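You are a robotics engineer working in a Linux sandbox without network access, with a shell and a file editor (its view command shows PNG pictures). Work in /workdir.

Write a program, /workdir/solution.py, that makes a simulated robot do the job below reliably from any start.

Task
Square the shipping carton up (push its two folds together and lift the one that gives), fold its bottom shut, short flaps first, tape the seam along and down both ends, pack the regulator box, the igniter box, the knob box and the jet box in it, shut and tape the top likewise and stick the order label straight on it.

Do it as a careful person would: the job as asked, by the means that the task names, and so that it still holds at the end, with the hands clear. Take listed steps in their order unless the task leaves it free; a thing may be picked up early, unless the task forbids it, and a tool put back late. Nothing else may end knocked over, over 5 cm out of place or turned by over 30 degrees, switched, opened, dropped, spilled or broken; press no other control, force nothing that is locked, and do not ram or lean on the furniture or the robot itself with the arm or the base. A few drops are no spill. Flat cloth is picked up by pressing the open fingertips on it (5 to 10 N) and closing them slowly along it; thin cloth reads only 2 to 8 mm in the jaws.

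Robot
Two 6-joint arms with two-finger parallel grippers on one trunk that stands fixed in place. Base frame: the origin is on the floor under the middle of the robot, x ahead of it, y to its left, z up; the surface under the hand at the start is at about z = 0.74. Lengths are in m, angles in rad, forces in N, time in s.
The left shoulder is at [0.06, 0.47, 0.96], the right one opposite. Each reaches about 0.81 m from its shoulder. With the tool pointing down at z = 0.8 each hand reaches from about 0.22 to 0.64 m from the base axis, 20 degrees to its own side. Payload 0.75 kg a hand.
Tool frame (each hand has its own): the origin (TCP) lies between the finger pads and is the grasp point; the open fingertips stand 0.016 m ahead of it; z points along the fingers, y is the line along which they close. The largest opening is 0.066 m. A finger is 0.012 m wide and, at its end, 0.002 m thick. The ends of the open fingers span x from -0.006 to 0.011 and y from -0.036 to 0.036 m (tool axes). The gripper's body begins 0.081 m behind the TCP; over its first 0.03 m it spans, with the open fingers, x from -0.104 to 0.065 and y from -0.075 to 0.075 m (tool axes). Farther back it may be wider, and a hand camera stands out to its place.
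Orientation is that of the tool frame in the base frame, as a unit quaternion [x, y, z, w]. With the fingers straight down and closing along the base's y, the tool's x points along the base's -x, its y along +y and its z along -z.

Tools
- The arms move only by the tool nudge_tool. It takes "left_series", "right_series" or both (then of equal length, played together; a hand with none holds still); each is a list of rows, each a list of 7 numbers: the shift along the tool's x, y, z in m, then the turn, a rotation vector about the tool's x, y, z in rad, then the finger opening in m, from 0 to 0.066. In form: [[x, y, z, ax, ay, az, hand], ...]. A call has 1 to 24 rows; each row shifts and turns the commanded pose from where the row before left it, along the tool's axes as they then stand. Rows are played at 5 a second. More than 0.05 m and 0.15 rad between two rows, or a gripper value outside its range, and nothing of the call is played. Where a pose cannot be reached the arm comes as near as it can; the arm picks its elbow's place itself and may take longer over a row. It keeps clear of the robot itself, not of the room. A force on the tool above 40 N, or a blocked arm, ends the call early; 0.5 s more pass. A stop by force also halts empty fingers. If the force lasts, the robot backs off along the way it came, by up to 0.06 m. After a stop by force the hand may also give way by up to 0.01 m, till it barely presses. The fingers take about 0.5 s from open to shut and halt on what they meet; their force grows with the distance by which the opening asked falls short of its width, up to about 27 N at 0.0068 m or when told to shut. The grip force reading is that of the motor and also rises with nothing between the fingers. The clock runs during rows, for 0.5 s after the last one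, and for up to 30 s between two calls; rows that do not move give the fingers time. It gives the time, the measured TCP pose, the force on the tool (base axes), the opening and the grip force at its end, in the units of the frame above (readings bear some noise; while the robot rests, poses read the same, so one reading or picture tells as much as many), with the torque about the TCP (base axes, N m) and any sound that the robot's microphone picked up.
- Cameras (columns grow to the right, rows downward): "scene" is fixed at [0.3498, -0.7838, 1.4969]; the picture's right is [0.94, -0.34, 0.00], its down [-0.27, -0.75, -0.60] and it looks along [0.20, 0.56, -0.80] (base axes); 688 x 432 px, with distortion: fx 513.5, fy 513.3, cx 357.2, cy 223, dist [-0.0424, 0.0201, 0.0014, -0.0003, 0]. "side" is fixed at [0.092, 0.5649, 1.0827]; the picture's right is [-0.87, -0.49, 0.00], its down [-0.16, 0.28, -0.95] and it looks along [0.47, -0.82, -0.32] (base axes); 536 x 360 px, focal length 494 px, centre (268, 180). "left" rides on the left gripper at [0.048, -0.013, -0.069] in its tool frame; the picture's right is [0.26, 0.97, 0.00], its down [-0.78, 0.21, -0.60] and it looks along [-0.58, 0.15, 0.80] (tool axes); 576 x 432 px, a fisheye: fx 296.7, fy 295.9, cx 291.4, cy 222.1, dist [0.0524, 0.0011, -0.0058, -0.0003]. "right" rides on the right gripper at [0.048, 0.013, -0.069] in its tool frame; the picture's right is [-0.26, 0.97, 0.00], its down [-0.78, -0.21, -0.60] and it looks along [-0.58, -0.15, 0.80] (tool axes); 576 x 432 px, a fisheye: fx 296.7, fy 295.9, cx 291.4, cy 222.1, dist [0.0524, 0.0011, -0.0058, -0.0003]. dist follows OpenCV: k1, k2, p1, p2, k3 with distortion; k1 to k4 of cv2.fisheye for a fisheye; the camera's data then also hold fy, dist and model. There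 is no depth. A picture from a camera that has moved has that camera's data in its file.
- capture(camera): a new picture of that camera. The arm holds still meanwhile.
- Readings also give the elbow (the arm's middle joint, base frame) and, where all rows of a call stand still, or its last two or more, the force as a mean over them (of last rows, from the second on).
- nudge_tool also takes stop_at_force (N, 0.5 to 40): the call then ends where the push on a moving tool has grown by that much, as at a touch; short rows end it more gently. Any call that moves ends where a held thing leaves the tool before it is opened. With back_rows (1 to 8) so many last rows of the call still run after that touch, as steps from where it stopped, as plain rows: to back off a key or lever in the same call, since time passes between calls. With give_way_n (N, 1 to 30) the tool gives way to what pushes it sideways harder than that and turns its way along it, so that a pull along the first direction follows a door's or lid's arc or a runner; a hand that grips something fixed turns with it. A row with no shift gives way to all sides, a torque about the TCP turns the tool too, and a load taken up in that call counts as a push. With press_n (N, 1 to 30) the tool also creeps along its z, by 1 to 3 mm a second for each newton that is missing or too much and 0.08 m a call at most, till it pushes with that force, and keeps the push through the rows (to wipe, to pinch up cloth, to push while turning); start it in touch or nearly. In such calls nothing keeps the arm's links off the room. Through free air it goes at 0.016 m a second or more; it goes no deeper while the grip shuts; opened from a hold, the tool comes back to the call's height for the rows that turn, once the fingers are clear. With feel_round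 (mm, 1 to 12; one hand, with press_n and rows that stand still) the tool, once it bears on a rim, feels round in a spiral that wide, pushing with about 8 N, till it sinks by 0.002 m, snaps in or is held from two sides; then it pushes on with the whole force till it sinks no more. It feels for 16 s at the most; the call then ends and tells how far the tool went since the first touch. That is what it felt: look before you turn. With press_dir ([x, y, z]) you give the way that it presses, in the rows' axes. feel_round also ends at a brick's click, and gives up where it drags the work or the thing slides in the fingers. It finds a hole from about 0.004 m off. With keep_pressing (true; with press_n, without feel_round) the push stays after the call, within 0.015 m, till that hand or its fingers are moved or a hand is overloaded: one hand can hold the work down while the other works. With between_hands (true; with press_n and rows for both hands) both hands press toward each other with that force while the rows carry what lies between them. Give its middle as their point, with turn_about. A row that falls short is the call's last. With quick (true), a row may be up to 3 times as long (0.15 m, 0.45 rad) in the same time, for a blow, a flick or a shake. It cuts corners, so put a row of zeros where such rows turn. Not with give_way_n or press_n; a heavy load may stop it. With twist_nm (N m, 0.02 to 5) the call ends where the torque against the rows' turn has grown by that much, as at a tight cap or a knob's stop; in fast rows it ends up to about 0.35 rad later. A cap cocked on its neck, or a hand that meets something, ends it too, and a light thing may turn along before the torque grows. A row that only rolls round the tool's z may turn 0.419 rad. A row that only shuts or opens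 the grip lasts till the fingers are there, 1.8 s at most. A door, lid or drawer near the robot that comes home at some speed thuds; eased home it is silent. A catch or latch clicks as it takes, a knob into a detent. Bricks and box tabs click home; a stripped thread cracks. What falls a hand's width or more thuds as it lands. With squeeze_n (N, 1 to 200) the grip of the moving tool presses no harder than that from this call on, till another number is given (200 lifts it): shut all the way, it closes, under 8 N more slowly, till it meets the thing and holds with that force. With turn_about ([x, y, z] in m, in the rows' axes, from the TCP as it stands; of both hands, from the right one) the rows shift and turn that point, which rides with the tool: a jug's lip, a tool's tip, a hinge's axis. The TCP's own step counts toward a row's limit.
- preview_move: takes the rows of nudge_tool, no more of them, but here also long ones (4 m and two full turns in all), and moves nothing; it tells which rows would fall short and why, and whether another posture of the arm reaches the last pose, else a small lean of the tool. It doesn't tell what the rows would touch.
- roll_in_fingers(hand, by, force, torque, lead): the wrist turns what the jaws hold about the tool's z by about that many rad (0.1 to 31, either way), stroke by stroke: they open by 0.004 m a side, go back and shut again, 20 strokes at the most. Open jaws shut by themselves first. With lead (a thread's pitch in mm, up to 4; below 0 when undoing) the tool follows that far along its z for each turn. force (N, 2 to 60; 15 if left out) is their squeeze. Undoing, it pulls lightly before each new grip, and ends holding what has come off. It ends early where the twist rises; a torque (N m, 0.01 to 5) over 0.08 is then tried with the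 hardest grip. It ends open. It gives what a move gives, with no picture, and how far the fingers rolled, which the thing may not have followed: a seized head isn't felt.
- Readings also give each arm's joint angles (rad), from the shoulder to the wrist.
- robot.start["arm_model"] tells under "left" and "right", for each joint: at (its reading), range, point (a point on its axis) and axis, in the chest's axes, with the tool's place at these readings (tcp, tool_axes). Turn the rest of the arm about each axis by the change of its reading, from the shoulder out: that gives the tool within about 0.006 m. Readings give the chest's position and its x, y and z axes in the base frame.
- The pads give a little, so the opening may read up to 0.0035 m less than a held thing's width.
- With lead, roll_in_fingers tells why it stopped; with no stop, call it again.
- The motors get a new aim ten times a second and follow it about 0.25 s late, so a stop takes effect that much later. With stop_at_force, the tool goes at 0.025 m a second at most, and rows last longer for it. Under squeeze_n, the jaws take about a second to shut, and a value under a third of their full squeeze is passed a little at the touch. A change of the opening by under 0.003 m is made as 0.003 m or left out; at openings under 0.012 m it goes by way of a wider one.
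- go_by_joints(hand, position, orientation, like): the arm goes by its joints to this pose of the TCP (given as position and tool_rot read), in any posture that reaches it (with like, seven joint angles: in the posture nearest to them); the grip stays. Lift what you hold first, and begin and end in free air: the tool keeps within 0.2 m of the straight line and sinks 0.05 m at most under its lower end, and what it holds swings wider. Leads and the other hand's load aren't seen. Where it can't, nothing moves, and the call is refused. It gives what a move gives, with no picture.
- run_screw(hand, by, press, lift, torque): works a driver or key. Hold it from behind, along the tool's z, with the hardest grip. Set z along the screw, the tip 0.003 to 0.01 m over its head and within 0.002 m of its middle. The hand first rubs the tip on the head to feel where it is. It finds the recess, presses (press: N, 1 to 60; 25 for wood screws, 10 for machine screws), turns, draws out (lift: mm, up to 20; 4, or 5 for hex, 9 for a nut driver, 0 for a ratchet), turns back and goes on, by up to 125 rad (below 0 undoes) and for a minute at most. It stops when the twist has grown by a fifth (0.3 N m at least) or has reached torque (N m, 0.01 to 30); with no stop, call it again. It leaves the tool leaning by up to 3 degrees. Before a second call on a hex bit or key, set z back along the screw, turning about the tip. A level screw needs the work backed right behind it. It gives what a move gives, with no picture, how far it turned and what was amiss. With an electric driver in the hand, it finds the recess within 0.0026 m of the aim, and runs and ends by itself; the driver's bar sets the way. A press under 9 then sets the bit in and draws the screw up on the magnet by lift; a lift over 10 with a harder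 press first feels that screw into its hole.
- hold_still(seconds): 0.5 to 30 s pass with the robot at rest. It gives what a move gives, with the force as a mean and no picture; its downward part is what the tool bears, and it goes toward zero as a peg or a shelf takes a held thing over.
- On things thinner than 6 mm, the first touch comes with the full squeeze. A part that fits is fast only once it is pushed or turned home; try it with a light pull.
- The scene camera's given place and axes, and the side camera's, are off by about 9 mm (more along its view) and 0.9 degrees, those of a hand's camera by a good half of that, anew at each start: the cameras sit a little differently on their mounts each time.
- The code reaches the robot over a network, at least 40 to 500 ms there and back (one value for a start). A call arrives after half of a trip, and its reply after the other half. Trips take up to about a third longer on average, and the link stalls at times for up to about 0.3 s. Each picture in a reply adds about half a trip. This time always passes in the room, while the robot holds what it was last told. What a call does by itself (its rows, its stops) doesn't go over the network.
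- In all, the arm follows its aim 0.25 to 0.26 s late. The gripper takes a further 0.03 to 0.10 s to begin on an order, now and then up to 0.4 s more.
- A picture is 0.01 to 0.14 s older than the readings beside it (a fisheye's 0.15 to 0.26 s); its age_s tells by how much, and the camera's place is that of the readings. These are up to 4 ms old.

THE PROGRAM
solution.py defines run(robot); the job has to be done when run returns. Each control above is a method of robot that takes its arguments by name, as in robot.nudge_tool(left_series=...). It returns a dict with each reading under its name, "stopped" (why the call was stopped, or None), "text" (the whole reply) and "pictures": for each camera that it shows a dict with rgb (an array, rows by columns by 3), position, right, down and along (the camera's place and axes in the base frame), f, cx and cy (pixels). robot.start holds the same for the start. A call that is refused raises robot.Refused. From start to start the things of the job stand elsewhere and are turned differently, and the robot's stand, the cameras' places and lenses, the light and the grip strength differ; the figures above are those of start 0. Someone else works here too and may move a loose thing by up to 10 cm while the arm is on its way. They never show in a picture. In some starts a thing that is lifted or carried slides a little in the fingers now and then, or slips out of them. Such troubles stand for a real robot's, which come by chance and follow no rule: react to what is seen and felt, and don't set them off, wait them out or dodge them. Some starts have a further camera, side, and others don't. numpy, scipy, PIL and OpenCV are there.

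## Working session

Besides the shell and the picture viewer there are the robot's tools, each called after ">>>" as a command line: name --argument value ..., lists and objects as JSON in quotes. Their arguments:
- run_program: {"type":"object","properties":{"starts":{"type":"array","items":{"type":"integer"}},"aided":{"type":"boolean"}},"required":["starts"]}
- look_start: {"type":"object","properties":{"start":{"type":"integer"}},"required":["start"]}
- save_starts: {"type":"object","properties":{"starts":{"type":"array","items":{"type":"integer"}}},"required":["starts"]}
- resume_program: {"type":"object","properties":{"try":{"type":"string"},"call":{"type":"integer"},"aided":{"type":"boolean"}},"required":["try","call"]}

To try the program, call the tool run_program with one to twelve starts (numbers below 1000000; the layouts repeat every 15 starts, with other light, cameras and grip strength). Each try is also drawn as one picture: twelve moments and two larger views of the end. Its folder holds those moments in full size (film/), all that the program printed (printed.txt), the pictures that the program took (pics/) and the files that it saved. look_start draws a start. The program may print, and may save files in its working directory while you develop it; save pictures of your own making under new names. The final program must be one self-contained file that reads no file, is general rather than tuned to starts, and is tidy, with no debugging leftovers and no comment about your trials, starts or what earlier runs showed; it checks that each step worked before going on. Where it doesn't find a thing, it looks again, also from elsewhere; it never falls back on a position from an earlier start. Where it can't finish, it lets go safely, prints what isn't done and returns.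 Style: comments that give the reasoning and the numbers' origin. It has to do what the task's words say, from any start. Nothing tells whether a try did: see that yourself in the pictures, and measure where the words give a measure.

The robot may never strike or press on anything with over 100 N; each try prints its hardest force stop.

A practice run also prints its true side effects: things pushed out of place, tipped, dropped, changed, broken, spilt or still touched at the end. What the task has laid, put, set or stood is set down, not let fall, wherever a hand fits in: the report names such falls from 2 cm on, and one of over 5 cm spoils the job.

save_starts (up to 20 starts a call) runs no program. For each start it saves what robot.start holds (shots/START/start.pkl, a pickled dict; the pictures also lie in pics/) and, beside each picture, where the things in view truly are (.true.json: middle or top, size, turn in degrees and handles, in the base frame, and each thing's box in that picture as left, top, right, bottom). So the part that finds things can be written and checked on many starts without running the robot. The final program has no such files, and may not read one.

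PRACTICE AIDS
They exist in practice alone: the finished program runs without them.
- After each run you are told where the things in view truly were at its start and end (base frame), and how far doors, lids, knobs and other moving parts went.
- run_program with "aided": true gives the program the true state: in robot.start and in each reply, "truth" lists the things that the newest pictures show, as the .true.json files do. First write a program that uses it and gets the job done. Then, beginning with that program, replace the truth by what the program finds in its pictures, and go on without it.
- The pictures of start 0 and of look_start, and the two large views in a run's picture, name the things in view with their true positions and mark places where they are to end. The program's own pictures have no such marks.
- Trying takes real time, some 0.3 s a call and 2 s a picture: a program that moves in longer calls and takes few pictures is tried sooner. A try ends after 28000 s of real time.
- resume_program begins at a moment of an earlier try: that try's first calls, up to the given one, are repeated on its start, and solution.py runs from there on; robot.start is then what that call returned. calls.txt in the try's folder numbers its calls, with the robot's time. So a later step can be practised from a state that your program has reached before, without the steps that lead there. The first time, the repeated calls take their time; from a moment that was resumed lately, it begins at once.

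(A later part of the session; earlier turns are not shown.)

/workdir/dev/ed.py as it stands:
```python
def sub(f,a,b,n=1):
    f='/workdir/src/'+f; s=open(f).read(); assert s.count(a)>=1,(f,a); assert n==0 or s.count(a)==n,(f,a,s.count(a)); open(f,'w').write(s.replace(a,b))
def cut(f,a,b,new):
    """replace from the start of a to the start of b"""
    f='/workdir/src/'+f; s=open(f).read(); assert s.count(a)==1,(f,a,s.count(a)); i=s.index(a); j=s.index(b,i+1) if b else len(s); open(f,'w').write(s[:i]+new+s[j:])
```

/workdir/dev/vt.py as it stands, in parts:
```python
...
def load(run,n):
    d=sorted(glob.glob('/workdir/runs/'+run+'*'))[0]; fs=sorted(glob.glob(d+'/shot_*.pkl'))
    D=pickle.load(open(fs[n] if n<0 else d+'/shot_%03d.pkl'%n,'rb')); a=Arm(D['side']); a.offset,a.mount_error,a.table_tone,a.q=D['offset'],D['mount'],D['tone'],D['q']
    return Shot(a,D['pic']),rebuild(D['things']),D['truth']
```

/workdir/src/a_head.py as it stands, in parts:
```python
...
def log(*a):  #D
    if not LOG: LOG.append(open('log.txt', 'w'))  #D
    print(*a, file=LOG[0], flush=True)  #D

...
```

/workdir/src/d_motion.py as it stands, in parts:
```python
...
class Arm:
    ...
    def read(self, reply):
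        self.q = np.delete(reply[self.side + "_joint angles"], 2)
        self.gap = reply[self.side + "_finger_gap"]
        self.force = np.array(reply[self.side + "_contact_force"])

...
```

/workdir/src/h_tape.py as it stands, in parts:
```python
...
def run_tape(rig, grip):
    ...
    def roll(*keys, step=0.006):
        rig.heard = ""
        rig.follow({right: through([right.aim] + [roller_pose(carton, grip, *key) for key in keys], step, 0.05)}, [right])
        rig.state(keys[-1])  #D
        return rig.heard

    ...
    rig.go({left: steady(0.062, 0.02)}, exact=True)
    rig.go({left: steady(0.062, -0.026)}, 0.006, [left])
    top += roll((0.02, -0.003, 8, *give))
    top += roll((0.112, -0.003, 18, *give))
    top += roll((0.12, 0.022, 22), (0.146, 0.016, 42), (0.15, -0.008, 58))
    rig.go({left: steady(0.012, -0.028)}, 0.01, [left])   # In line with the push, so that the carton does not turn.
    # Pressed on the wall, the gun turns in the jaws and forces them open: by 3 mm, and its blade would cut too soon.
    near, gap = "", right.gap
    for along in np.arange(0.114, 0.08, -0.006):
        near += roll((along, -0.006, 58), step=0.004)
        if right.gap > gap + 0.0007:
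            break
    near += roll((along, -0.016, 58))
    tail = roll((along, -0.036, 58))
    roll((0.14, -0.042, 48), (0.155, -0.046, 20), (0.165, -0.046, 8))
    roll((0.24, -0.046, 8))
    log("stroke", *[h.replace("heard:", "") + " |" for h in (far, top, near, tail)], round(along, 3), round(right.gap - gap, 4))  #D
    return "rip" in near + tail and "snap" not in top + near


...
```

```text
truly, at the end (base frame, m): shipping carton middle [0.454, 0.0, 0.792], turned -40.0 degrees; regulator box middle [0.444, -0.107, 0.766], turned 49.0 degrees; shipping carton inside top [0.398, -0.066, 0.748], turned -40.0 degrees; igniter box middle [0.445, -0.108, 0.8], turned 50.0 degrees; knob box middle [0.391, -0.058, 0.764], turned -41.0 degrees; jet box middle [0.395, -0.063, 0.796], turned 139.0 degrees; order label middle [0.43, -0.033, 0.845], turned -132.0 degrees; rack post middle [0.489, 0.493, 0.806], turned -90.0 degrees; rack post middle [0.489, 0.443, 0.806], turned -90.0 degrees; brass thumb nut middle [0.36, 0.493, 0.761], turned -90.0 degrees; brass thumb nut middle [0.416, 0.493, 0.761], turned -90.0 degrees; brass thumb nut middle [0.304, 0.493, 0.761], turned -90.0 degrees; parts board middle [0.399, 0.469, 0.753], turned -90.0 degrees
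truly, parts that move: shipping carton left bottom flap turns from 90 (shut) to 0 (open) degrees: 0 at the start, 0 to 157.2 on the way, 89.7 at the end; shipping carton front bottom flap turns from 90 (shut) to 0 (open) degrees: 0 at the start, -2.5 to 90.4 on the way, 90 at the end; shipping carton left wall turns from 90 (shut) to 0 (open) degrees: 2 at the start, 2 to 135 on the way, 87.9 at the end; shipping carton left top flap turns from 90 (shut) to 0 (open) degrees: 0 at the start, 0 to 163.4 on the way, 92 at the end; shipping carton front top flap turns from 90 (shut) to 0 (open) degrees: 0 at the start, -54.8 to 90.3 on the way, 90.3 at the end; shipping carton back bottom flap turns from 90 (shut) to 0 (open) degrees: 0 at the start, -1.6 to 90.4 on the way, 90 at the end; shipping carton back wall turns from 90 (shut) to 0 (open) degrees: 178 at the start, 45 to 178 on the way, 92.1 at the end; shipping carton right bottom flap turns from 90 (shut) to 0 (open) degrees: -0 at the start, -0 to 162.4 on the way, 89.7 at the end

start 22: the program ran to its end; ended at 2060 s after 940 calls; force stops 0; side effects: none; picture: runs/103_start22/film.png
truly, at the start (base frame, m): shipping carton middle [0.454, -0.084, 0.742], turned -90.0 degrees; regulator box middle [0.336, 0.142, 0.759], turned 29.0 degrees; shipping carton inside top [0.409, -0.084, 0.828], turned -90.0 degrees; igniter box middle [0.348, 0.297, 0.755], turned -43.0 degrees; knob box middle [0.536, 0.083, 0.759], turned -76.0 degrees; jet box middle [0.483, 0.19, 0.753], turned -76.0 degrees; order label middle [0.574, 0.192, 0.815], turned -90.0 degrees; shipping carton front bottom flap middle [0.36, -0.084, 0.742], turned to 0.0 degrees (shut 90.0, open 0.0); shipping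 carton left bottom flap middle [0.364, -0.048, 0.749], turned to 0.0 degrees (shut 90.0, open 0.0); shipping carton back bottom flap middle [0.36, -0.253, 0.752], turned to 0.0 degrees (shut 90.0, open 0.0); shipping carton left wall middle [0.454, -0.048, 0.749], turned to 2.0 degrees (shut 90.0, open 0.0); shipping carton back wall middle [0.454, -0.253, 0.752], turned to 178.0 degrees (shut 90.0, open 0.0); shipping carton right bottom flap middle [0.364, -0.289, 0.745], turned to -0.0 degrees (shut 90.0, open 0.0); label feeder middle [0.6, 0.191, 0.777], turned -90.0 degrees; shipping carton right wall middle [0.454, -0.289, 0.745], turned to 2.0 degrees (shut 90.0, open 0.0); shipping carton left top flap middle [0.544, -0.048, 0.749], turned to 0.0 degrees (shut 90.0, open 0.0)
truly, at the end (base frame, m): shipping carton middle [0.448, -0.014, 0.792], turned -42.0 degrees; regulator box middle [0.439, -0.118, 0.766], turned 48.0 degrees; shipping carton inside top [0.39, -0.078, 0.748], turned -42.0 degrees; igniter box middle [0.441, -0.122, 0.8], turned 48.0 degrees; knob box middle [0.383, -0.072, 0.764], turned 47.0 degrees; jet box middle [0.388, -0.074, 0.796], turned -41.0 degrees; order label middle [0.419, -0.046, 0.845], turned -133.0 degrees; rack post middle [0.489, 0.493, 0.806], turned -90.0 degrees; rack post middle [0.489, 0.543, 0.806], turned -90.0 degrees; brass thumb nut middle [0.36, 0.543, 0.761], turned -90.0 degrees; brass thumb nut middle [0.416, 0.543, 0.761], turned -90.0 degrees; brass thumb nut middle [0.304, 0.543, 0.761], turned -90.0 degrees
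truly, parts that move: shipping carton front bottom flap turns from 90 (shut) to 0 (open) degrees: 0 at the start, -2.8 to 90.3 on the way, 90 at the end; shipping carton left bottom flap turns from 90 (shut) to 0 (open) degrees: 0 at the start, 0 to 152.3 on the way, 89.7 at the end; shipping carton back bottom flap turns from 90 (shut) to 0 (open) degrees: 0 at the start, -2 to 90.3 on the way, 90 at the end; shipping carton left wall turns from 90 (shut) to 0 (open) degrees: 2 at the start, 2 to 135 on the way, 87.8 at the end; shipping carton back wall turns from 90 (shut) to 0 (open) degrees: 178 at the start, 45 to 178 on the way, 92.2 at the end; shipping carton right bottom flap turns from 90 (shut) to 0 (open) degrees: -0 at the start, -0 to 160.6 on the way, 89.7 at the end; shipping carton right wall turns from 90 (shut) to 0 (open) degrees: 2 at the start, 2 to 135 on the way, 87.8 at the end; shipping carton left top flap turns from 90 (shut) to 0 (open) degrees: 0 at the start, 0 to 159.8 on the way, 90.3 at the end
Mishap in 'make room': stopped in row 10 (left hand): the held thing left the tool; the commanded pose is now the measured one
again: make room
again: shut and tape the bottom
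again: shut and tape the bottom
again: shut and tape the bottom
Mishap in 'shut and tape the top': stopped in row 20 (right hand): the held thing left the tool; the commanded pose is now the measured one
again: shut and tape the top

start 23: the program ran to its end; ended at 1427 s after 617 calls; force stops 0; side effects: none; picture: runs/103_start23/film.png
truly, at the start (base frame, m): shipping carton middle [0.439, -0.166, 0.742], turned -84.0 degrees; regulator box middle [0.401, 0.112, 0.759], turned -75.0 degrees; shipping carton inside top [0.395, -0.171, 0.828], turned -84.0 degrees; igniter box middle [0.501, 0.209, 0.755], turned 177.0 degrees; knob box middle [0.501, 0.091, 0.759], turned -97.0 degrees; jet box middle [0.434, 0.291, 0.753], turned -87.0 degrees; order label middle [0.668, 0.168, 0.815], turned -108.0 degrees; shipping carton left bottom flap middle [0.346, -0.14, 0.749], turned to 0.0 degrees (shut 90.0, open 0.0); shipping carton front bottom flap middle [0.346, -0.176, 0.742], turned to 0.0 degrees (shut 90.0, open 0.0); shipping carton left wall middle [0.436, -0.132, 0.749], turned to 2.0 degrees (shut 90.0, open 0.0); shipping carton left top flap middle [0.525, -0.123, 0.749], turned to 0.0 degrees (shut 90.0, open 0.0); shipping carton front top flap middle [0.532, -0.157, 0.742], turned to 0.0 degrees (shut 90.0, open 0.0); shipping carton back bottom flap middle [0.363, -0.345, 0.752], turned to 0.0 degrees (shut 90.0, open 0.0); shipping carton back wall middle [0.456, -0.336, 0.752], turned to 178.0 degrees (shut 90.0, open 0.0); shipping carton right bottom flap middle [0.37, -0.379, 0.745], turned to -0.0 degrees (shut 90.0, open 0.0); shipping carton right wall middle [0.459, -0.371, 0.745], turned to 2.0 degrees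 (shut 90.0, open 0.0)
truly, at the end (base frame, m): shipping carton middle [0.441, -0.01, 0.792], turned -42.0 degrees; regulator box middle [0.436, -0.117, 0.766], turned 48.0 degrees; shipping carton inside top [0.383, -0.075, 0.748], turned -42.0 degrees; igniter box middle [0.435, -0.119, 0.8], turned -132.0 degrees; knob box middle [0.379, -0.069, 0.764], turned -41.0 degrees; jet box middle [0.379, -0.072, 0.796], turned 138.0 degrees; order label middle [0.411, -0.044, 0.845], turned -132.0 degrees; rack post middle [0.539, 0.493, 0.806], turned -90.0 degrees; brass thumb nut middle [0.354, 0.493, 0.761], turned -90.0 degrees; brass thumb nut middle [0.41, 0.493, 0.761], turned -90.0 degrees; rack post middle [0.539, 0.443, 0.806], turned -90.0 degrees; brass thumb nut middle [0.466, 0.493, 0.761], turned -90.0 degrees
truly, parts that move: shipping carton left bottom flap turns from 90 (shut) to 0 (open) degrees: 0 at the start, 0 to 160.3 on the way, 89.7 at the end; shipping carton front bottom flap turns from 90 (shut) to 0 (open) degrees: 0 at the start, -2.6 to 90.4 on the way, 90 at the end; shipping carton left wall turns from 90 (shut) to 0 (open) degrees: 2 at the start, 2 to 135 on the way, 87.9 at the end; shipping carton left top flap turns from 90 (shut) to 0 (open) degrees: 0 at the start, 0 to 160.1 on the way, 90 at the end; shipping carton front top flap turns from 90 (shut) to 0 (open) degrees: 0 at the start, -54.6 to 90.3 on the way, 90.3 at the end; shipping carton back bottom flap turns from 90 (shut) to 0 (open) degrees: 0 at the start, -1.5 to 90.3 on the way, 90 at the end; shipping carton back wall turns from 90 (shut) to 0 (open) degrees: 178 at the start, 45 to 178 on the way, 92.1 at the end; shipping carton right bottom flap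 turns from 90 (shut) to 0 (open) degrees: -0 at the start, -0 to 159.6 on the way, 89.7 at the end
Mishap in 'make room': the knob box was not gripped
again: make room

start 24: the program ran to its end; ended at 1514 s after 634 calls; force stops 0; side effects: none; picture: runs/103_start24/film.png
truly, at the start (base frame, m): shipping carton middle [0.454, -0.134, 0.742], turned -90.0 degrees; regulator box middle [0.346, 0.039, 0.759], turned -180.0 degrees; shipping carton inside top [0.409, -0.134, 0.828], turned -90.0 degrees; igniter box middle [0.525, 0.033, 0.755], turned -83.0 degrees; knob box middle [0.381, 0.23, 0.759], turned 145.0 degrees; jet box middle [0.473, 0.181, 0.753], turned -9.0 degrees; order label middle [0.574, 0.142, 0.815], turned -90.0 degrees; shipping carton back wall middle [0.454, -0.303, 0.752], turned to 178.0 degrees (shut 90.0, open 0.0); shipping carton back bottom flap middle [0.36, -0.303, 0.752], turned to 0.0 degrees (shut 90.0, open 0.0); shipping carton right wall middle [0.454, -0.339, 0.745], turned to 2.0 degrees (shut 90.0, open 0.0); shipping carton front bottom flap middle [0.36, -0.134, 0.742], turned to 0.0 degrees (shut 90.0, open 0.0); shipping carton left wall middle [0.454, -0.098, 0.749], turned to 2.0 degrees (shut 90.0, open 0.0); shipping carton right bottom flap middle [0.364, -0.339, 0.745], turned to -0.0 degrees (shut 90.0, open 0.0); shipping carton back top flap middle [0.548, -0.303, 0.752], turned to 0.0 degrees (shut 90.0, open 0.0); shipping carton left bottom flap middle [0.364, -0.098, 0.749], turned to 0.0 degrees (shut 90.0, open 0.0); shipping carton front top flap middle [0.548, -0.134, 0.742], turned to 0.0 degrees (shut 90.0, open 0.0)
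truly, at the end (base frame, m): shipping carton middle [0.456, 0.001, 0.792], turned -41.0 degrees; regulator box middle [0.447, -0.104, 0.766], turned -131.0 degrees; shipping carton inside top [0.399, -0.065, 0.748], turned -41.0 degrees; igniter box middle [0.449, -0.105, 0.8], turned -131.0 degrees; knob box middle [0.392, -0.056, 0.764], turned 139.0 degrees; jet box middle [0.397, -0.061, 0.796], turned -40.0 degrees; order label middle [0.426, -0.034, 0.845], turned -132.0 degrees; rack post middle [0.489, 0.493, 0.806], turned -90.0 degrees; rack post middle [0.489, 0.443, 0.806], turned -90.0 degrees; brass thumb nut middle [0.36, 0.493, 0.761], turned -90.0 degrees; brass thumb nut middle [0.416, 0.493, 0.761], turned -90.0 degrees; brass thumb nut middle [0.304, 0.493, 0.761], turned -90.0 degrees
truly, parts that move: shipping carton back wall turns from 90 (shut) to 0 (open) degrees: 178 at the start, 45 to 178 on the way, 92.1 at the end; shipping carton back bottom flap turns from 90 (shut) to 0 (open) degrees: 0 at the start, -1.5 to 90.3 on the way, 90 at the end; shipping carton right wall turns from 90 (shut) to 0 (open) degrees: 2 at the start, 2 to 135 on the way, 87.9 at the end; shipping carton front bottom flap turns from 90 (shut) to 0 (open) degrees: 0 at the start, -2.5 to 90.3 on the way, 90 at the end; shipping carton left wall turns from 90 (shut) to 0 (open) degrees: 2 at the start, 2 to 135 on the way, 87.9 at the end; shipping carton right bottom flap turns from 90 (shut) to 0 (open) degrees: -0 at the start, -0 to 156.5 on the way, 89.7 at the end; shipping carton back top flap turns from 90 (shut) to 0 (open) degrees: 0 at the start, -51.8 to 90.3 on the way, 89.8 at the end; shipping carton left bottom flap turns from 90 (shut) to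 0 (open) degrees: 0 at the start, 0 to 158 on the way, 89.7 at the end

start 25: the program ran to its end; ended at 1716 s after 779 calls; force stops 0; side effects: none; picture: runs/103_start25/film.png
truly, at the start (base frame, m): shipping carton middle [0.448, -0.143, 0.742], turned -92.0 degrees; regulator box middle [0.369, 0.103, 0.759], turned -36.0 degrees; shipping carton inside top [0.403, -0.141, 0.828], turned -92.0 degrees; igniter box middle [0.41, 0.286, 0.755], turned -32.0 degrees; knob box middle [0.475, 0.046, 0.759], turned 136.0 degrees; jet box middle [0.562, 0.074, 0.753], turned 86.0 degrees; order label middle [0.537, 0.233, 0.815], turned -107.0 degrees; shipping carton left bottom flap middle [0.359, -0.105, 0.749], turned to 0.0 degrees (shut 90.0, open 0.0); shipping carton front bottom flap middle [0.354, -0.14, 0.742], turned to 0.0 degrees (shut 90.0, open 0.0); shipping carton left wall middle [0.449, -0.108, 0.749], turned to 2.0 degrees (shut 90.0, open 0.0); label feeder middle [0.562, 0.226, 0.777], turned -107.0 degrees; shipping carton back bottom flap middle [0.348, -0.309, 0.752], turned to 0.0 degrees (shut 90.0, open 0.0); shipping carton left top flap middle [0.539, -0.111, 0.749], turned to 0.0 degrees (shut 90.0, open 0.0); shipping carton back wall middle [0.442, -0.313, 0.752], turned to 178.0 degrees (shut 90.0, open 0.0); shipping carton front top flap middle [0.542, -0.146, 0.742], turned to 0.0 degrees (shut 90.0, open 0.0); shipping carton right bottom flap middle [0.351, -0.345, 0.745], turned to -0.0 degrees (shut 90.0, open 0.0)
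truly, at the end (base frame, m): shipping carton middle [0.451, -0.006, 0.792], turned -40.0 degrees; regulator box middle [0.447, -0.112, 0.766], turned -131.0 degrees; shipping carton inside top [0.396, -0.072, 0.748], turned -40.0 degrees; igniter box middle [0.447, -0.112, 0.8], turned 50.0 degrees; knob box middle [0.388, -0.067, 0.764], turned 140.0 degrees; jet box middle [0.392, -0.069, 0.796], turned 140.0 degrees; order label middle [0.424, -0.04, 0.845], turned -131.0 degrees; rack post middle [0.489, 0.443, 0.806], turned -90.0 degrees; parts board middle [0.399, 0.469, 0.753], turned -90.0 degrees
truly, parts that move: shipping carton left bottom flap turns from 90 (shut) to 0 (open) degrees: 0 at the start, 0 to 159.8 on the way, 89.7 at the end; shipping carton front bottom flap turns from 90 (shut) to 0 (open) degrees: 0 at the start, -2.6 to 90.3 on the way, 90 at the end; shipping carton left wall turns from 90 (shut) to 0 (open) degrees: 2 at the start, 2 to 135 on the way, 87.9 at the end; shipping carton back bottom flap turns from 90 (shut) to 0 (open) degrees: 0 at the start, -0.9 to 90.3 on the way, 90 at the end; shipping carton left top flap turns from 90 (shut) to 0 (open) degrees: 0 at the start, 0 to 161.4 on the way, 90 at the end; shipping carton back wall turns from 90 (shut) to 0 (open) degrees: 178 at the start, 45 to 178 on the way, 92.1 at the end; shipping carton front top flap turns from 90 (shut) to 0 (open) degrees: 0 at the start, -51.2 to 90.3 on the way, 90.3 at the end; shipping carton right bottom flap turns from 90 (shut) to 0 (open) degrees: -0 at the start, -0 to 159.7 on the way, 89.7 at the end
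Mishap in 'shut and tape the bottom': stopped in row 20 (right hand): the held thing left the tool; the commanded pose is now the measured one
again: shut and tape the bottom
Mishap in 'pack the igniter box': the fingers do not get round the igniter box
again: pack the igniter box

start 26: the program ran to its end; ended at 1860 s after 863 calls; force stops 1, the hardest at 46 N; side effects: none; picture: runs/103_start26/film.png
truly, at the start (base frame, m): shipping carton middle [0.419, -0.263, 0.742], turned -84.0 degrees; regulator box middle [0.398, -0.045, 0.759], turned 137.0 degrees; shipping carton inside top [0.374, -0.267, 0.828], turned -84.0 degrees; igniter box middle [0.47, 0.119, 0.755], turned -91.0 degrees; knob box middle [0.497, -0.049, 0.759], turned 96.0 degrees; jet box middle [0.335, 0.115, 0.753], turned -176.0 degrees; order label middle [0.574, 0.042, 0.815], turned -90.0 degrees; shipping carton left bottom flap middle [0.326, -0.237, 0.749], turned to 0.0 degrees (shut 90.0, open 0.0); shipping carton left wall middle [0.415, -0.228, 0.749], turned to 2.0 degrees (shut 90.0, open 0.0); shipping carton front bottom flap middle [0.325, -0.272, 0.742], turned to 0.0 degrees (shut 90.0, open 0.0); label feeder middle [0.6, 0.041, 0.777], turned -90.0 degrees; shipping carton left top flap middle [0.505, -0.219, 0.749], turned to 0.0 degrees (shut 90.0, open 0.0); shipping carton front top flap middle [0.512, -0.254, 0.742], turned to 0.0 degrees (shut 90.0, open 0.0); shipping carton back bottom flap middle [0.342, -0.441, 0.752], turned to 0.0 degrees (shut 90.0, open 0.0); shipping carton back wall middle [0.436, -0.432, 0.752], turned to 178.0 degrees (shut 90.0, open 0.0); rack post middle [0.489, 0.343, 0.806], turned -90.0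 degrees
truly, at the end (base frame, m): shipping carton middle [0.449, -0.009, 0.792], turned -41.0 degrees; regulator box middle [0.439, -0.12, 0.766], turned -132.0 degrees; shipping carton inside top [0.392, -0.074, 0.748], turned -41.0 degrees; igniter box middle [0.442, -0.118, 0.8], turned -132.0 degrees; knob box middle [0.386, -0.07, 0.764], turned 49.0 degrees; jet box middle [0.39, -0.071, 0.796], turned -42.0 degrees; order label middle [0.42, -0.04, 0.845], turned -131.0 degrees; rack post middle [0.489, 0.393, 0.806], turned -90.0 degrees; rack post middle [0.489, 0.343, 0.806], turned -90.0 degrees; short burner tube middle [0.39, 0.524, 0.749], turned -90.0 degrees; brass thumb nut middle [0.36, 0.393, 0.761], turned -90.0 degrees; short burner tube middle [0.39, 0.464, 0.749], turned -89.0 degrees; brass thumb nut middle [0.416, 0.393, 0.761], turned -90.0 degrees
truly, parts that move: shipping carton left bottom flap turns from 90 (shut) to 0 (open) degrees: 0 at the start, 0 to 157.3 on the way, 89.7 at the end; shipping carton left wall turns from 90 (shut) to 0 (open) degrees: 2 at the start, 2 to 135 on the way, 87.8 at the end; shipping carton front bottom flap turns from 90 (shut) to 0 (open) degrees: 0 at the start, -2.6 to 90.3 on the way, 90 at the end; shipping carton left top flap turns from 90 (shut) to 0 (open) degrees: 0 at the start, 0 to 159.4 on the way, 91.3 at the end; shipping carton front top flap turns from 90 (shut) to 0 (open) degrees: 0 at the start, -53.1 to 90.3 on the way, 90.3 at the end; shipping carton back bottom flap turns from 90 (shut) to 0 (open) degrees: 0 at the start, -1 to 90.3 on the way, 90 at the end; shipping carton back wall turns from 90 (shut) to 0 (open) degrees: 178 at the start, 45 to 178 on the way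, 92.2 at the end; shipping carton right bottom flap turns from 90 (shut) to 0 (open) degrees: -0 at the start, -0 to 160.1 on the way, 89.7 at the end
Mishap in 'make room': the knob box sits askew in the fingers
again: make room
again: shut and tape the bottom
again: shut and tape the bottom
Mishap in 'pack the regulator box': the fingers do not get round the regulator box
again: pack the regulator box
```

```bash
cd /workdir; dev/sum 103 | grep -v -E "taped \[1 1 1\] True|askew 0|askew 1" | sed -E 's/(rip,? ?)+/rip /g' | cut -c1-150; grep -a -h "in hand" runs/103_*/log.txt | awk '{print $5}' | sort -n | uniq -c | tr '\n' ' '; grep -a -h "in hand" runs/103_*/log.txt | awk '{print $6}' | sort -n | head -8 | tr '\n' ' '
```

```text
== runs/103_start15
[6 from 5@240] MISHAP stopped in row 6 (right hand): the held thing left the tool; the commanded pose is now the measured one
[6 from 5@240] taped [0.02 0 0] False
[6 from 5@240] AGAIN shut and tape the bottom
[6 from 5@240] MISHAP the tape gun is not to be seen
[6 from 5@240] taped [0.02 0 0] False
[6 from 5@240] AGAIN shut and tape the bottom
[6 from 5@240] MISHAP the tape gun is not to be seen
[6 from 5@240] taped [0.04 0 0] False
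[6 from 5@240] AGAIN shut and tape the bottom
[6 from 5@240] MISHAP the tape gun is not to be seen
[6 from 5@240] taped [0.02 0 0] False
[6 from 5@240] AGAIN shut and tape the bottom
[6 from 5@240] MISHAP the tape gun is not to be seen
[6 from 5@240] taped [0.02 0 0] False
[6 from 5@240] AGAIN shut and tape the bottom
[6 from 5@240] TROUBLE it did not work in 5 attempts
== runs/103_start16
[1 from 0@47] MISHAP the igniter box sits askew in the fingers
[1 from 0@47] AGAIN make room
[6 from 5@227] stroke rip | rip | rip | rip | 0.108 0.0004
[16 from 15@519] stroke rip | rip | rip | rip | 0.108 0.0
== runs/103_start17
[6 from 5@210] stroke rip | rip | rip | rip | 0.102 0.0003
[16 from 15@502] stroke rip | rip | rip | rip snap, rip | 0.108 0.0003
== runs/103_start18
[6 from 5@213] stroke rip | rip | rip | rip | 0.096 0.0
[11 from 10@374] MISHAP stopped in row 7 (left hand): the held thing left the tool; the commanded pose is now the measured one
[11 from 10@374] AGAIN pack the igniter box
[16 from 15@539] stroke rip | rip | rip | rip snap, rip | 0.102 0.0
== runs/103_start19
[6 from 5@167] stroke rip | rip | rip | rip | 0.108 0.0
[16 from 15@455] stroke rip | rip | rip | rip | 0.108 0.0
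== runs/103_start2
[2 from 1@112] MISHAP stopped in row 7 (right hand): the arm was blocked (hand on something outside); the commanded pose is now the measured one
[2 from 1@112] AGAIN square the carton
[6 from 5@248] stroke rip | rip | rip | rip | 0.102 0.0002
[16 from 15@539] stroke rip | rip | rip | rip | 0.102 0.0004
== runs/103_start21
[6 from 5@186] stroke rip | rip | rip | rip | 0.096 0.0
[16 from 15@481] stroke rip | rip | rip | rip | 0.108 0.0003
== runs/103_start22
[1 from 0@47] MISHAP stopped in row 10 (left hand): the held thing left the tool; the commanded pose is now the measured one
[1 from 0@47] AGAIN make room
[6 from 5@232] stroke rip | rip | | | 0.114 0.0002
[6 from 5@232] taped [1 0 1] False
[6 from 5@232] AGAIN shut and tape the bottom
[6 from 5@232] stroke rip | rip | | | 0.114 0.0005
[6 from 5@232] taped [1 0 1] False
[6 from 5@232] AGAIN shut and tape the bottom
[6 from 5@232] stroke rip | rip | | | 0.114 0.0
[6 from 5@232] taped [1 0 1] False
[6 from 5@232] AGAIN shut and tape the bottom
[6 from 5@232] stroke rip | rip | rip | rip | 0.108 0.0
[16 from 15@752] MISHAP stopped in row 20 (right hand): the held thing left the tool; the commanded pose is now the measured one
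[16 from 15@752] taped [0.04 0 0] False
[16 from 15@752] AGAIN shut and tape the top
[16 from 15@752] stroke rip | rip | rip | rip snap, rip | 0.114 0.0005
== runs/103_start23
[1 from 0@47] MISHAP the knob box was not grip ped
[1 from 0@47] AGAIN make room
[6 from 5@201] stroke rip | rip | rip | rip | 0.108 0.0
[16 from 15@485] stroke rip | rip | rip | rip | 0.114 0.0
== runs/103_start24
[6 from 5@211] stroke rip | rip | rip | rip | 0.102 0.0001
[16 from 15@502] stroke rip | rip | rip | rip snap, rip | 0.108 0.0
== runs/103_start25
[6 from 5@217] stroke rip | rip | | snap, rip | 0.114 0.0001
[6 from 5@217] MISHAP stopped in row 20 (right hand): the held thing left the tool; the commanded pose is now the measured one
[6 from 5@217] taped [1 0 1] True
[6 from 5@217] AGAIN shut and tape the bottom
[6 from 5@217] stroke rip | rip | rip | rip | 0.108 0.0001
[11 from 10@454] MISHAP the fingers do not get round the igniter box
[11 from 10@454] AGAIN pack the igniter box
[16 from 15@645] stroke rip | rip | rip | rip snap, rip | 0.114 0.0001
== runs/103_start26
[1 from 0@47] MISHAP the knob box sits askew in the fingers
[1 from 0@47] AGAIN make room
[6 from 5@255] stroke rip | rip | | | 0.114 0.0
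[6 from 5@255] taped [1 0 1] False
[6 from 5@255] AGAIN shut and tape the bottom
[6 from 5@255] stroke rip | rip | | | 0.114 0.0
[6 from 5@255] taped [1 0 1] False
[6 from 5@255] AGAIN shut and tape the bottom
[6 from 5@255] stroke rip | rip | | rip | 0.108 0.0
[10 from 9@530] MISHAP the fingers do not get round the regulator box
[10 from 9@530] AGAIN pack the regulator box
[16 from 15@734] stroke rip | rip | rip | rip | 0.114 0.0
      1 -8       3 -6      16 -4      46 -2      59 0      26 2       8 4       1 6       2 10 0.02 0.12 0.28 0.29 0.32 0.32 0.33 0.34 
```

```bash
cd /workdir; cat > /tmp/g.py <<'EOF'
import glob,re,sys
for d in sorted(glob.glob('runs/'+sys.argv[1]+'_*')):
    L=open(d+'/log.txt',errors='ignore').read().split('\n'); out=''
    for i,l in enumerate(L):
        m=re.search(r'>> \((0.15, -0.008|(np.float64\()?0\.[01]\d*\)?, -0.0(06|16|36|34), 58)',l)
        if m and 'gun  roller' in L[i+1]:
            h=next(k for k in L[i-1::-1] if re.match(r'\d+ r ',k)); g=re.search(r' g ([\d.]+)',h)[1]
            a=re.findall(r'\[([^]]*)\]',L[i+1]); n=lambda s:[int(float(x)) for x in s.split()]
            he=L[i-2].replace('heard:','').strip().replace('rip','r').replace('snap','S').replace(', ','') if 'heard' in L[i-2] else ''
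            if m[1].startswith('0.15'): out+='\n'+d[14:]+' '
            out+=f"|{g} {n(a[0])[0]}/{n(a[1])[0]} z{n(a[0])[2]} w{n(a[2])[2]} {he}"
        if l.startswith('taped'): out+=' '+re.sub(r'\s+',' ',l[6:])
    print(out,end='')
EOF
python3 /tmp/g.py 103
```

```text
 [0.02 0. 0. ] False [0.02 0. 0. ] False [0.04 0. 0. ] False [0.02 0. 0. ] False [0.02 0. 0. ] False
16 |21.8 154/152 z-10 w-1 |22.2 136/131 z-17 w-2 r|22.6 135/126 z-21 w-4 r|22.6 135/124 z-31 w-4 |22.6 136/122 z-52 w-5 r [1. 1. 1.] True
16 |21.8 150/147 z-10 w-1 |22.2 137/128 z-18 w-3 r|22.6 137/125 z-20 w-4 |22.6 137/122 z-31 w-5 r|22.6 136/122 z-50 w-5 r [1. 1. 1.] True
17 |21.8 154/153 z-14 w0 |22.1 137/130 z-23 w-3 r|22.4 135/126 z-26 w-4 |22.7 136/121 z-30 w-6 |22.7 135/121 z-36 w-5 |23.0 136/120 z-57 w-6 r [1. 1. 1.] True
17 |21.8 150/149 z-15 w-1 |22.4 135/126 z-25 w-4 r|22.7 136/123 z-29 w-5 |22.7 136/122 z-37 w-6 |23.0 136/121 z-57 w-6 rSr [1. 1. 1.] True
18 |21.9 157/151 z-12 w0 |21.9 137/126 z-20 w-2 |22.1 137/123 z-24 w-3 r|22.5 136/119 z-27 w-4 |23.0 135/114 z-29 w-6 |23.2 136/114 z-37 w-6 |23.2 136/113 z-56 w-6 r [1. 1. 1.] True [1. 1. 1.] True
19 |21.8 153/152 z-10 w-1 |22.2 136/128 z-19 w-4 r|22.6 134/123 z-22 w-5 |23.0 137/122 z-33 w-6 |23.0 135/122 z-52 w-6 r [1. 1. 1.] True [1. 1. 1.] True
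2 |21.8 157/152 z-11 w-1 |22.0 138/130 z-18 w-1 r|22.2 138/126 z-22 w-3 r|22.7 137/121 z-25 w-4 |22.9 137/120 z-33 w-5 |23.1 136/119 z-53 w-5 r [1. 1. 1.] True [1. 1. 1.] True
21 |21.8 163/155 z-9 w-2 |21.8 137/130 z-10 w-1 r|22.1 136/124 z-14 w-3 |22.4 136/121 z-18 w-5 |23.1 136/115 z-23 w-7 r|23.1 134/114 z-32 w-7 |23.5 136/113 z-52 w-7 r [1. 1. 1.] True
21 |21.8 152/148 z-11 w-1 |22.4 137/126 z-19 w-4 r|22.8 135/121 z-23 w-6 r|23.1 136/119 z-33 w-7 |23.1 136/119 z-51 w-7 r [1. 1. 1.] True
22 |21.9 156/153 z-10 w-1 |22.7 137/125 z-20 w-5 |22.7 137/124 z-30 w-5 |22.7 136/125 z-51 w-5  [1. 0. 1.] False
22 |21.9 154/154 z-11 w0 |22.7 137/126 z-24 w-5 |23.0 135/125 z-34 w-5 |23.0 135/125 z-54 w-5  [1. 0. 1.] False
22 |21.9 156/153 z-12 w-1 |22.7 136/125 z-22 w-4 |22.7 136/124 z-33 w-5 |22.7 136/123 z-52 w-5  [1. 0. 1.] False
22 |21.9 155/152 z-11 w-1 |22.4 135/125 z-20 w-4 |23.2 135/120 z-25 w-7 |23.2 133/119 z-33 w-6 r|23.5 135/119 z-55 w-7 r [1. 1. 1.] True [0.04 0. 0. ] False [1. 1. 1.] True
23 |21.8 155/153 z-7 w-1 |22.4 137/128 z-18 w-4 r|22.7 136/124 z-22 w-5 r|22.7 135/122 z-30 w-6 |22.7 135/121 z-49 w-5 r [1. 1. 1.] True [1. 1. 1.] True
24 |21.9 154/152 z-13 w0 |22.0 136/130 z-20 w-2 r|22.4 134/125 z-23 w-3 r|22.8 136/121 z-26 w-5 |23.0 136/120 z-36 w-6 |23.0 136/119 z-56 w-6 r [1. 1. 1.] True
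24 |21.9 146/146 z-13 w0 r|22.4 137/126 z-24 w-4 r|23.2 138/120 z-29 w-7 |23.4 137/119 z-39 w-7 |23.4 137/118 z-60 w-7 rSr [1. 1. 1.] True
25 |21.7 150/150 z-12 w0 r|22.9 135/125 z-27 w-5 |22.9 136/124 z-34 w-6 |23.2 136/122 z-56 w-6 Sr [1. 0. 1.] True
25 |21.7 155/152 z-13 w-1 |22.3 136/126 z-24 w-4 |22.9 137/122 z-29 w-6 r|23.2 136/120 z-37 w-6 |23.2 135/119 z-55 w-6 r [1. 1. 1.] True
25 |21.7 148/147 z-10 w0 r|22.9 135/123 z-26 w-6 r|23.0 135/124 z-33 w-6 |23.0 135/123 z-53 w-6 rSr [1. 1. 1.] True
26 |21.8 152/152 z-9 w-1 |22.8 134/126 z-21 w-5 |22.8 136/125 z-30 w-6 |23.0 136/124 z-51 w-6  [1. 0. 1.] False
26 |21.8 153/151 z-9 w-1 |22.7 136/125 z-22 w-6 |22.7 135/124 z-30 w-6 |22.7 135/122 z-51 w-6  [1. 0. 1.] False
26 |21.8 159/155 z-7 w-2 |22.3 137/127 z-14 w-4 |22.7 136/123 z-18 w-5 |22.8 136/121 z-27 w-6 |23.0 136/120 z-48 w-6 r [1. 1. 1.] True [1. 1. 1.] True
```

```bash
cd /workdir; cat > /tmp/p.py <<'EOF'
exec(open('/workdir/dev/ed.py').read())
f='h_tape.py'
sub(f,'''    for along in np.arange(0.114, 0.08, -0.006):''','''    for along in np.arange(0.112, 0.08, -0.006):''')
sub(f,'''        if right.gap > gap + 0.0007:''','''        if right.gap > gap + 0.0016 or along < 0.101 and "rip" in near:''')
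sub(f,'roll((along, -0.036, 58))','roll((along, -0.033, 58))')
EOF
python3 /tmp/p.py; for s in 15 22 25; do echo == $s; RUN=103_start$s dev/lg "." 200 | grep -B7 -A3 "^stopped.*right hand): the held" | grep -v "^stopped" | cut -c1-150; done; python3 - <<'EOF'
import pickle,glob
for s in (15,22,25):
    last=None
    for f in sorted(glob.glob(f'/workdir/runs/103_start{s}/shot_*.pkl')):
        T=pickle.load(open(f,'rb'))['truth'].get('red tape gun')
        if T and T['centre'][2]<0.86 and (last is None or abs(T['centre'][0]-last[0])+abs(T['centre'][1]-last[1])>0.004): print(s,f[-7:-4],T['centre'],T['yaw'],T['tilt'],T['handles']); last=T['centre']
EOF
```

```text
== 15
 ~ 498 lbf 58>108; rbf 56>118
498 l [0.313 -0.041 0.917] miss [4 -1 10] [-1 -1 0] F [2 -3 13] g 64.0
498 r [0.468 -0.167 0.91] miss [1 0 3] [0 0 -1] F [1 1 10] g 64.0
 >> 0.064 [0.346, -0.156, 0.876] -38.0 90 bbf=-2 lbf=108 lw=88 rbf=118 rw=88
 ~ 500 rbf 118>126; lbf 108>115
500 l [0.31 -0.037 0.917] miss [8 -3 11] [-1 -1 0] F [1 -1 2] g 45.4 stopped in row 4 (right hand): the held thing left the tool; the commanded pose i
500 r [0.469 -0.166 0.908] miss [-6 7 1] [0 0 0] F [3 1 2] g 43.7 stopped in row 4 (right hand): the held thing left the tool; the commanded pose is n
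501 l [0.307 -0.034 0.916] miss [5 -1 10] [-2 -1 0] F [7 -13 2] g 45.8
501 r [0.471 -0.168 0.911] miss [-4 5 4] [1 0 1] F [-10 -2 0] g 43.9
 >> 0.045 [0.349, -0.157, 0.876] -38.0 90 lbf=118 lw=88 rbf=124 rw=88
--
601 r [0.427 -0.523 0.985] miss [-3 -3 -8] [0 1 0] F [-5 3 -4] g 21.8
SAVED gun 103_start15 call 269
 ~ 602 fbf 83>90; bbf 83>90
602 l [0.396 -0.084 0.944] miss [4 -6 31] [-2 -2 0] F [-4 4 18] g 65.3
605 r [0.428 -0.528 1.134] miss [0 -5 -7] [1 1 0] F [2 0 -8] g 21.8
 heard: thud
607 r [0.472 -0.418 1.141] miss [-92 -214 0] [-6 -7 0] F [1 0 0] g 0.0 stopped in row 6 (right hand): the held thing left the tool; the commanded pose
 ~ 610 carton [2 8 0] -1; bbf 90>53; fbf 89>53
610 l [0.425 -0.044 1.051] miss [0 1 7] [-1 0 0] F [-1 1 -4] g 65.9
travel left [-0.1 -0.5 1.7 0 1.3 0] [0 0 0] 0.078
== 22
 ~ 433 rbf 55>114; lbf 56>112
433 l [0.302 -0.034 0.915] miss [1 0 8] [-1 -1 0] F [0 0 11] g 64.0
433 r [0.457 -0.159 0.91] miss [-1 2 3] [0 0 0] F [1 0 8] g 63.7
 >> 0.064 [0.336, -0.158, 0.876] -38.0 90 lbf=112 lw=88 rbf=114 rw=88
 ~ 436 rbf 114>123; lbf 112>119
436 l [0.3 -0.028 0.915] miss [7 0 9] [-1 -1 0] F [2 -7 6] g 45.1 stopped in row 6 (right hand): the held thing left the tool; the commanded pose is n
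436 r [0.46 -0.159 0.909] miss [-7 7 2] [1 1 1] F [-1 -1 2] g 45.1 stopped in row 6 (right hand): the held thing left the tool; the commanded pose is 
436 l [0.3 -0.028 0.915] miss [0 0 0] [0 0 0] F [2 -7 6] g 45.1 stopped in row 6 (right hand): the held thing left the tool; the commanded pose is now
436 r [0.46 -0.159 0.909] miss [0 0 0] [0 0 0] F [-1 -1 2] g 45.1 stopped in row 6 (right hand): the held thing left the tool; the commanded pose is n
 >> 0.045 [0.335, -0.155, 0.876] -38.0 90 bbf=-2 lbf=119 lw=88 rbf=123 rw=88
 ~ 437 rbf 123>137; lbf 119>130
437 l [0.295 -0.027 0.916] miss [7 -4 11] [-1 -1 0] F [2 -2 3] g 32.1 stopped in row 4 (right hand): the held thing left the tool; the commanded pose 
437 r [0.466 -0.166 0.909] miss [-6 6 3] [0 0 0] F [0 -1 1] g 29.2 stopped in row 4 (right hand): the held thing left the tool; the commanded pose is 
440 l [0.293 -0.025 0.915] miss [5 -1 10] [-1 -1 1] F [9 -13 3] g 31.3
440 r [0.468 -0.165 0.908] miss [-4 7 2] [1 0 1] F [-9 -1 2] g 30.0
 >> 0.03 [0.335, -0.156, 0.876] -38.0 90 lbf=132 lw=88 rbf=140 rw=88
--
shot 120 right [-0.16 0.08 2.26 0.74 0.29 1.99]
 locate tape gun [0.93 136] [0.509 -0.479 10.572] moved [1.128 -0.664 -0.055]
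1688 r [0.472 -0.504 0.815] miss [-1 -2 -1] [0 0 0] F [0 0 1] g 49.7
1690 r [0.472 -0.5 0.766] miss [0 2 1] [0 0 0] F [-4 1 3] g 49.7
1690 r [0.472 -0.502 0.764] miss [0 0 0] [0 0 0] F [-4 2 2] g 49.7
jaws [('r', 21.9)]
1697 r [0.446 -0.516 0.872] miss [12 2 -30] [6 -12 -5] F [1 1 1] g 0.0 stopped in row 20 (right hand): the held thing left the tool; the commanded pos
MISHAP stopped in row 20 (right hand): the held thing left the tool; the commanded pose is now the measured one
jaws [('l', 65.9)]
jaws [('r', 20.0)]
== 25
 ~ 421 rbf 130>144; lbf 130>142
421 l [0.294 -0.022 0.916] miss [6 -3 11] [-2 -1 0] F [10 -15 5] g 21.1
421 r [0.475 -0.165 0.913] miss [-5 9 8] [1 -1 1] F [-11 -1 3] g 21.2
 >> 0.02 [0.343, -0.148, 0.876] -38.0 90 bbf=2 lbf=142 lw=88 rbf=144 rw=88
 ~ 422 rbf 144>159; lbf 142>158
422 l [0.291 -0.02 0.915] miss [6 -3 10] [-2 -1 0] F [-1 4 0] g 12.4 stopped in row 2 (right hand): the held thing left the tool; the commanded pose i
422 r [0.478 -0.167 0.913] miss [-4 8 8] [1 -1 1] F [0 0 1] g 13.0 stopped in row 2 (right hand): the held thing left the tool; the commanded pose is 
424 l [0.29 -0.019 0.913] miss [4 -1 8] [-1 -1 0] F [4 -5 7] g 14.3
424 r [0.478 -0.167 0.913] miss [-4 9 8] [1 -1 1] F [-4 4 2] g 12.6
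 >> 0.014 [0.342, -0.148, 0.876] -38.0 90 bbf=2 lbf=160 lw=88 rbf=160 rw=88
--
travel left [-0.1 -0.5 1.7 0 1.3 0] [0 0 0] 0.041
600 l [0.368 0.504 1.192] miss [1 3 -6] [-1 1 0] F [4 0 4] g 0.0
603 r [0.185 0.018 1.178] miss [-4 5 -9] [-1 -1 -1] F [1 1 -7] g 21.7
 ~ 608 short burner tube [0 -60 0] 1
608 r [0.438 -0.527 1.169] miss [8 -7 -9] [3 1 0] F [-5 4 -9] g 21.7
621 r [0.435 -0.518 0.906] miss [5 2 -5] [1 0 0] F [1 0 -1] g 21.7
625 r [0.425 -0.525 0.804] miss [-1 1 13] [0 3 2] F [1 0 2] g 0.0 stopped in row 20 (right hand): the held thing left the tool; the commanded pose is 
MISHAP stopped in row 20 (right hand): the held thing left the tool; the commanded pose is now the measured one
jaws [('l', 20.0)]
jaws [('r', 20.0)]
15 002 [0.621, -0.69, 0.769] 28.0 0 [[0.547, -0.749, 0.769]]
22 002 [0.473, -0.51, 0.769] 10.0 0 [[0.384, -0.543, 0.769]]
22 050 [0.481, -0.502, 0.769] 10.0 0 [[0.392, -0.535, 0.769]]
22 060 [0.487, -0.496, 0.769] 10.0 0 [[0.398, -0.529, 0.769]]
22 069 [0.499, -0.49, 0.769] 10.0 0 [[0.41, -0.523, 0.769]]
22 078 [0.508, -0.484, 0.769] 10.0 0 [[0.419, -0.518, 0.769]]
22 130 [0.512, -0.484, 0.769] 10.0 0 [[0.423, -0.517, 0.769]]
25 002 [0.474, -0.508, 0.769] 0.0 0 [[0.38, -0.526, 0.769]]
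25 054 [0.464, -0.519, 0.769] 8.0 0 [[0.373, -0.549, 0.769]]
25 057 [0.482, -0.503, 0.769] 0.0 0 [[0.389, -0.52, 0.769]]
25 112 [0.487, -0.501, 0.769] -1.0 0 [[0.393, -0.517, 0.769]]
```

```bash
cd /workdir; RUN=103_start15 dev/lg "." 200 | awk '/^STEP 6/,/^AGAIN/' | grep -v travel | sed -n '14,36p' | cut -c1-150; ls runs/103_start15/film | head -20; grep -a "^shot" runs/103_start15/log.txt | sed -n '40,52p' | tr '\n' ' '
```

```text
550 r [0.445 -0.143 0.948] miss [6 2 13] [1 -1 -1] F [8 2 18] g 39.1
 >> 98 [0.365, -0.161, 0.876] -36.0 90 bbf=87 btf=3 fbf=90 lbf=90 lw=88 rbf=90 rw=88
552 l [0.396 -0.077 0.948] miss [5 -1 12] [0 -1 -1] F [-2 8 6] g 65.9
553 l [0.397 -0.082 0.945] miss [5 -1 12] [0 -1 0] F [-4 10 6] g 65.9
555 r [0.466 -0.181 1.033] miss [0 2 4] [0 0 0] F [-9 -3 -2] g 40.1
556 l [0.394 -0.083 0.947] miss [2 -5 21] [-1 -2 0] F [4 -12 7] g 65.9
 >> [0.364, -0.162, 0.876] -36.0 90 bbf=87 fbf=87 lbf=90 lw=88 rbf=90 rw=88
561 r [0.462 -0.295 1.102] miss [3 -4 -2] [0 0 0] F [-11 -2 -4] g 65.9
shot 45 right [0.16 0.58 0.8 0.74 2.13 0]
 locate carton [0.84 113] [0.413 -0.095 142.953 87.757 91.387 90 88.999 88.827] moved [6.657 -0.15 2.13]
566 r [0.536 -0.676 1.014] miss [-1 2 -3] [1 0 0] F [-11 5 -4] g 65.9
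shot 46 right [-0.42 0.71 0.65 0.04 1.83 0.01]
 locate tape gun [0.91 88] [0.615 -0.691 27.614] moved [-0.361 -1.652 -0.389]
573 r [0.586 -0.722 0.873] miss [-1 2 -12] [1 1 0] F [5 -3 0] g 50.0
shot 47 right [-0.61 0.74 1.2 0.61 1 1.8]
 locate tape gun [0.93 143] [0.616 -0.691 27.685] moved [1.07 0.816 0.071]
576 r [0.59 -0.724 0.827] miss [3 0 12] [-1 -1 0] F [1 -1 2] g 50.0
577 r [0.587 -0.721 0.816] miss [0 2 1] [0 0 0] F [1 0 2] g 50.0
579 r [0.587 -0.727 0.763] miss [0 -3 -2] [0 -1 0] F [-7 5 3] g 50.0
581 r [0.589 -0.722 0.767] miss [1 1 2] [0 0 0] F [4 -1 -3] g 50.0
jaws [('r', 21.8)]
590 r [0.428 -0.524 0.903] miss [-2 -4 -9] [0 1 0] F [7 -1 -7] g 21.8
601 r [0.427 -0.523 0.985] miss [-3 -3 -8] [0 1 0] F [-5 3 -4] g 21.8
00_0s.png
01_36s.png
02_71s.png
03_118s.png
04_173s.png
05_243s.png
06_386s.png
07_535s.png
08_710s.png
09_832s.png
10_971s.png
11_1116s.png
shot 40 right [ 0.37 -0.18  1.74  0.44  1.47 -0.43] shot 41 left [ 0.82  0.15  1.33  0.29  1.36 -0.3 ] shot 42 right [ 0.35 -0.18  1.76  0.45  1.46 -0.44] shot 43 left [ 1.38  0.18  1.73 -0.78  0.86  0.88] shot 44 right [ 0.18  0.72  0.96  0.84  1.8  -0.5 ] shot 45 right [0.16 0.58 0.8  0.74 2.13 0.  ] shot 46 right [-0.42  0.71  0.65  0.04  1.83  0.01] shot 47 right [-0.61  0.74  1.2   0.61  1.    1.8 ] shot 48 left [ 0.82  0.2   1.28  0.27  1.37 -0.3 ] shot 49 right [ 0.32 -0.12  1.72  0.45  1.46 -0.44] shot 50 left [ 1.33  0.22  1.58 -0.55  1.04  0.55] shot 51 right [ 0.2   0.81  0.7   0.77  1.9  -0.26] shot 52 right [ 0.16  0.4   1.05  0.68  1.98 -0.16] 
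```

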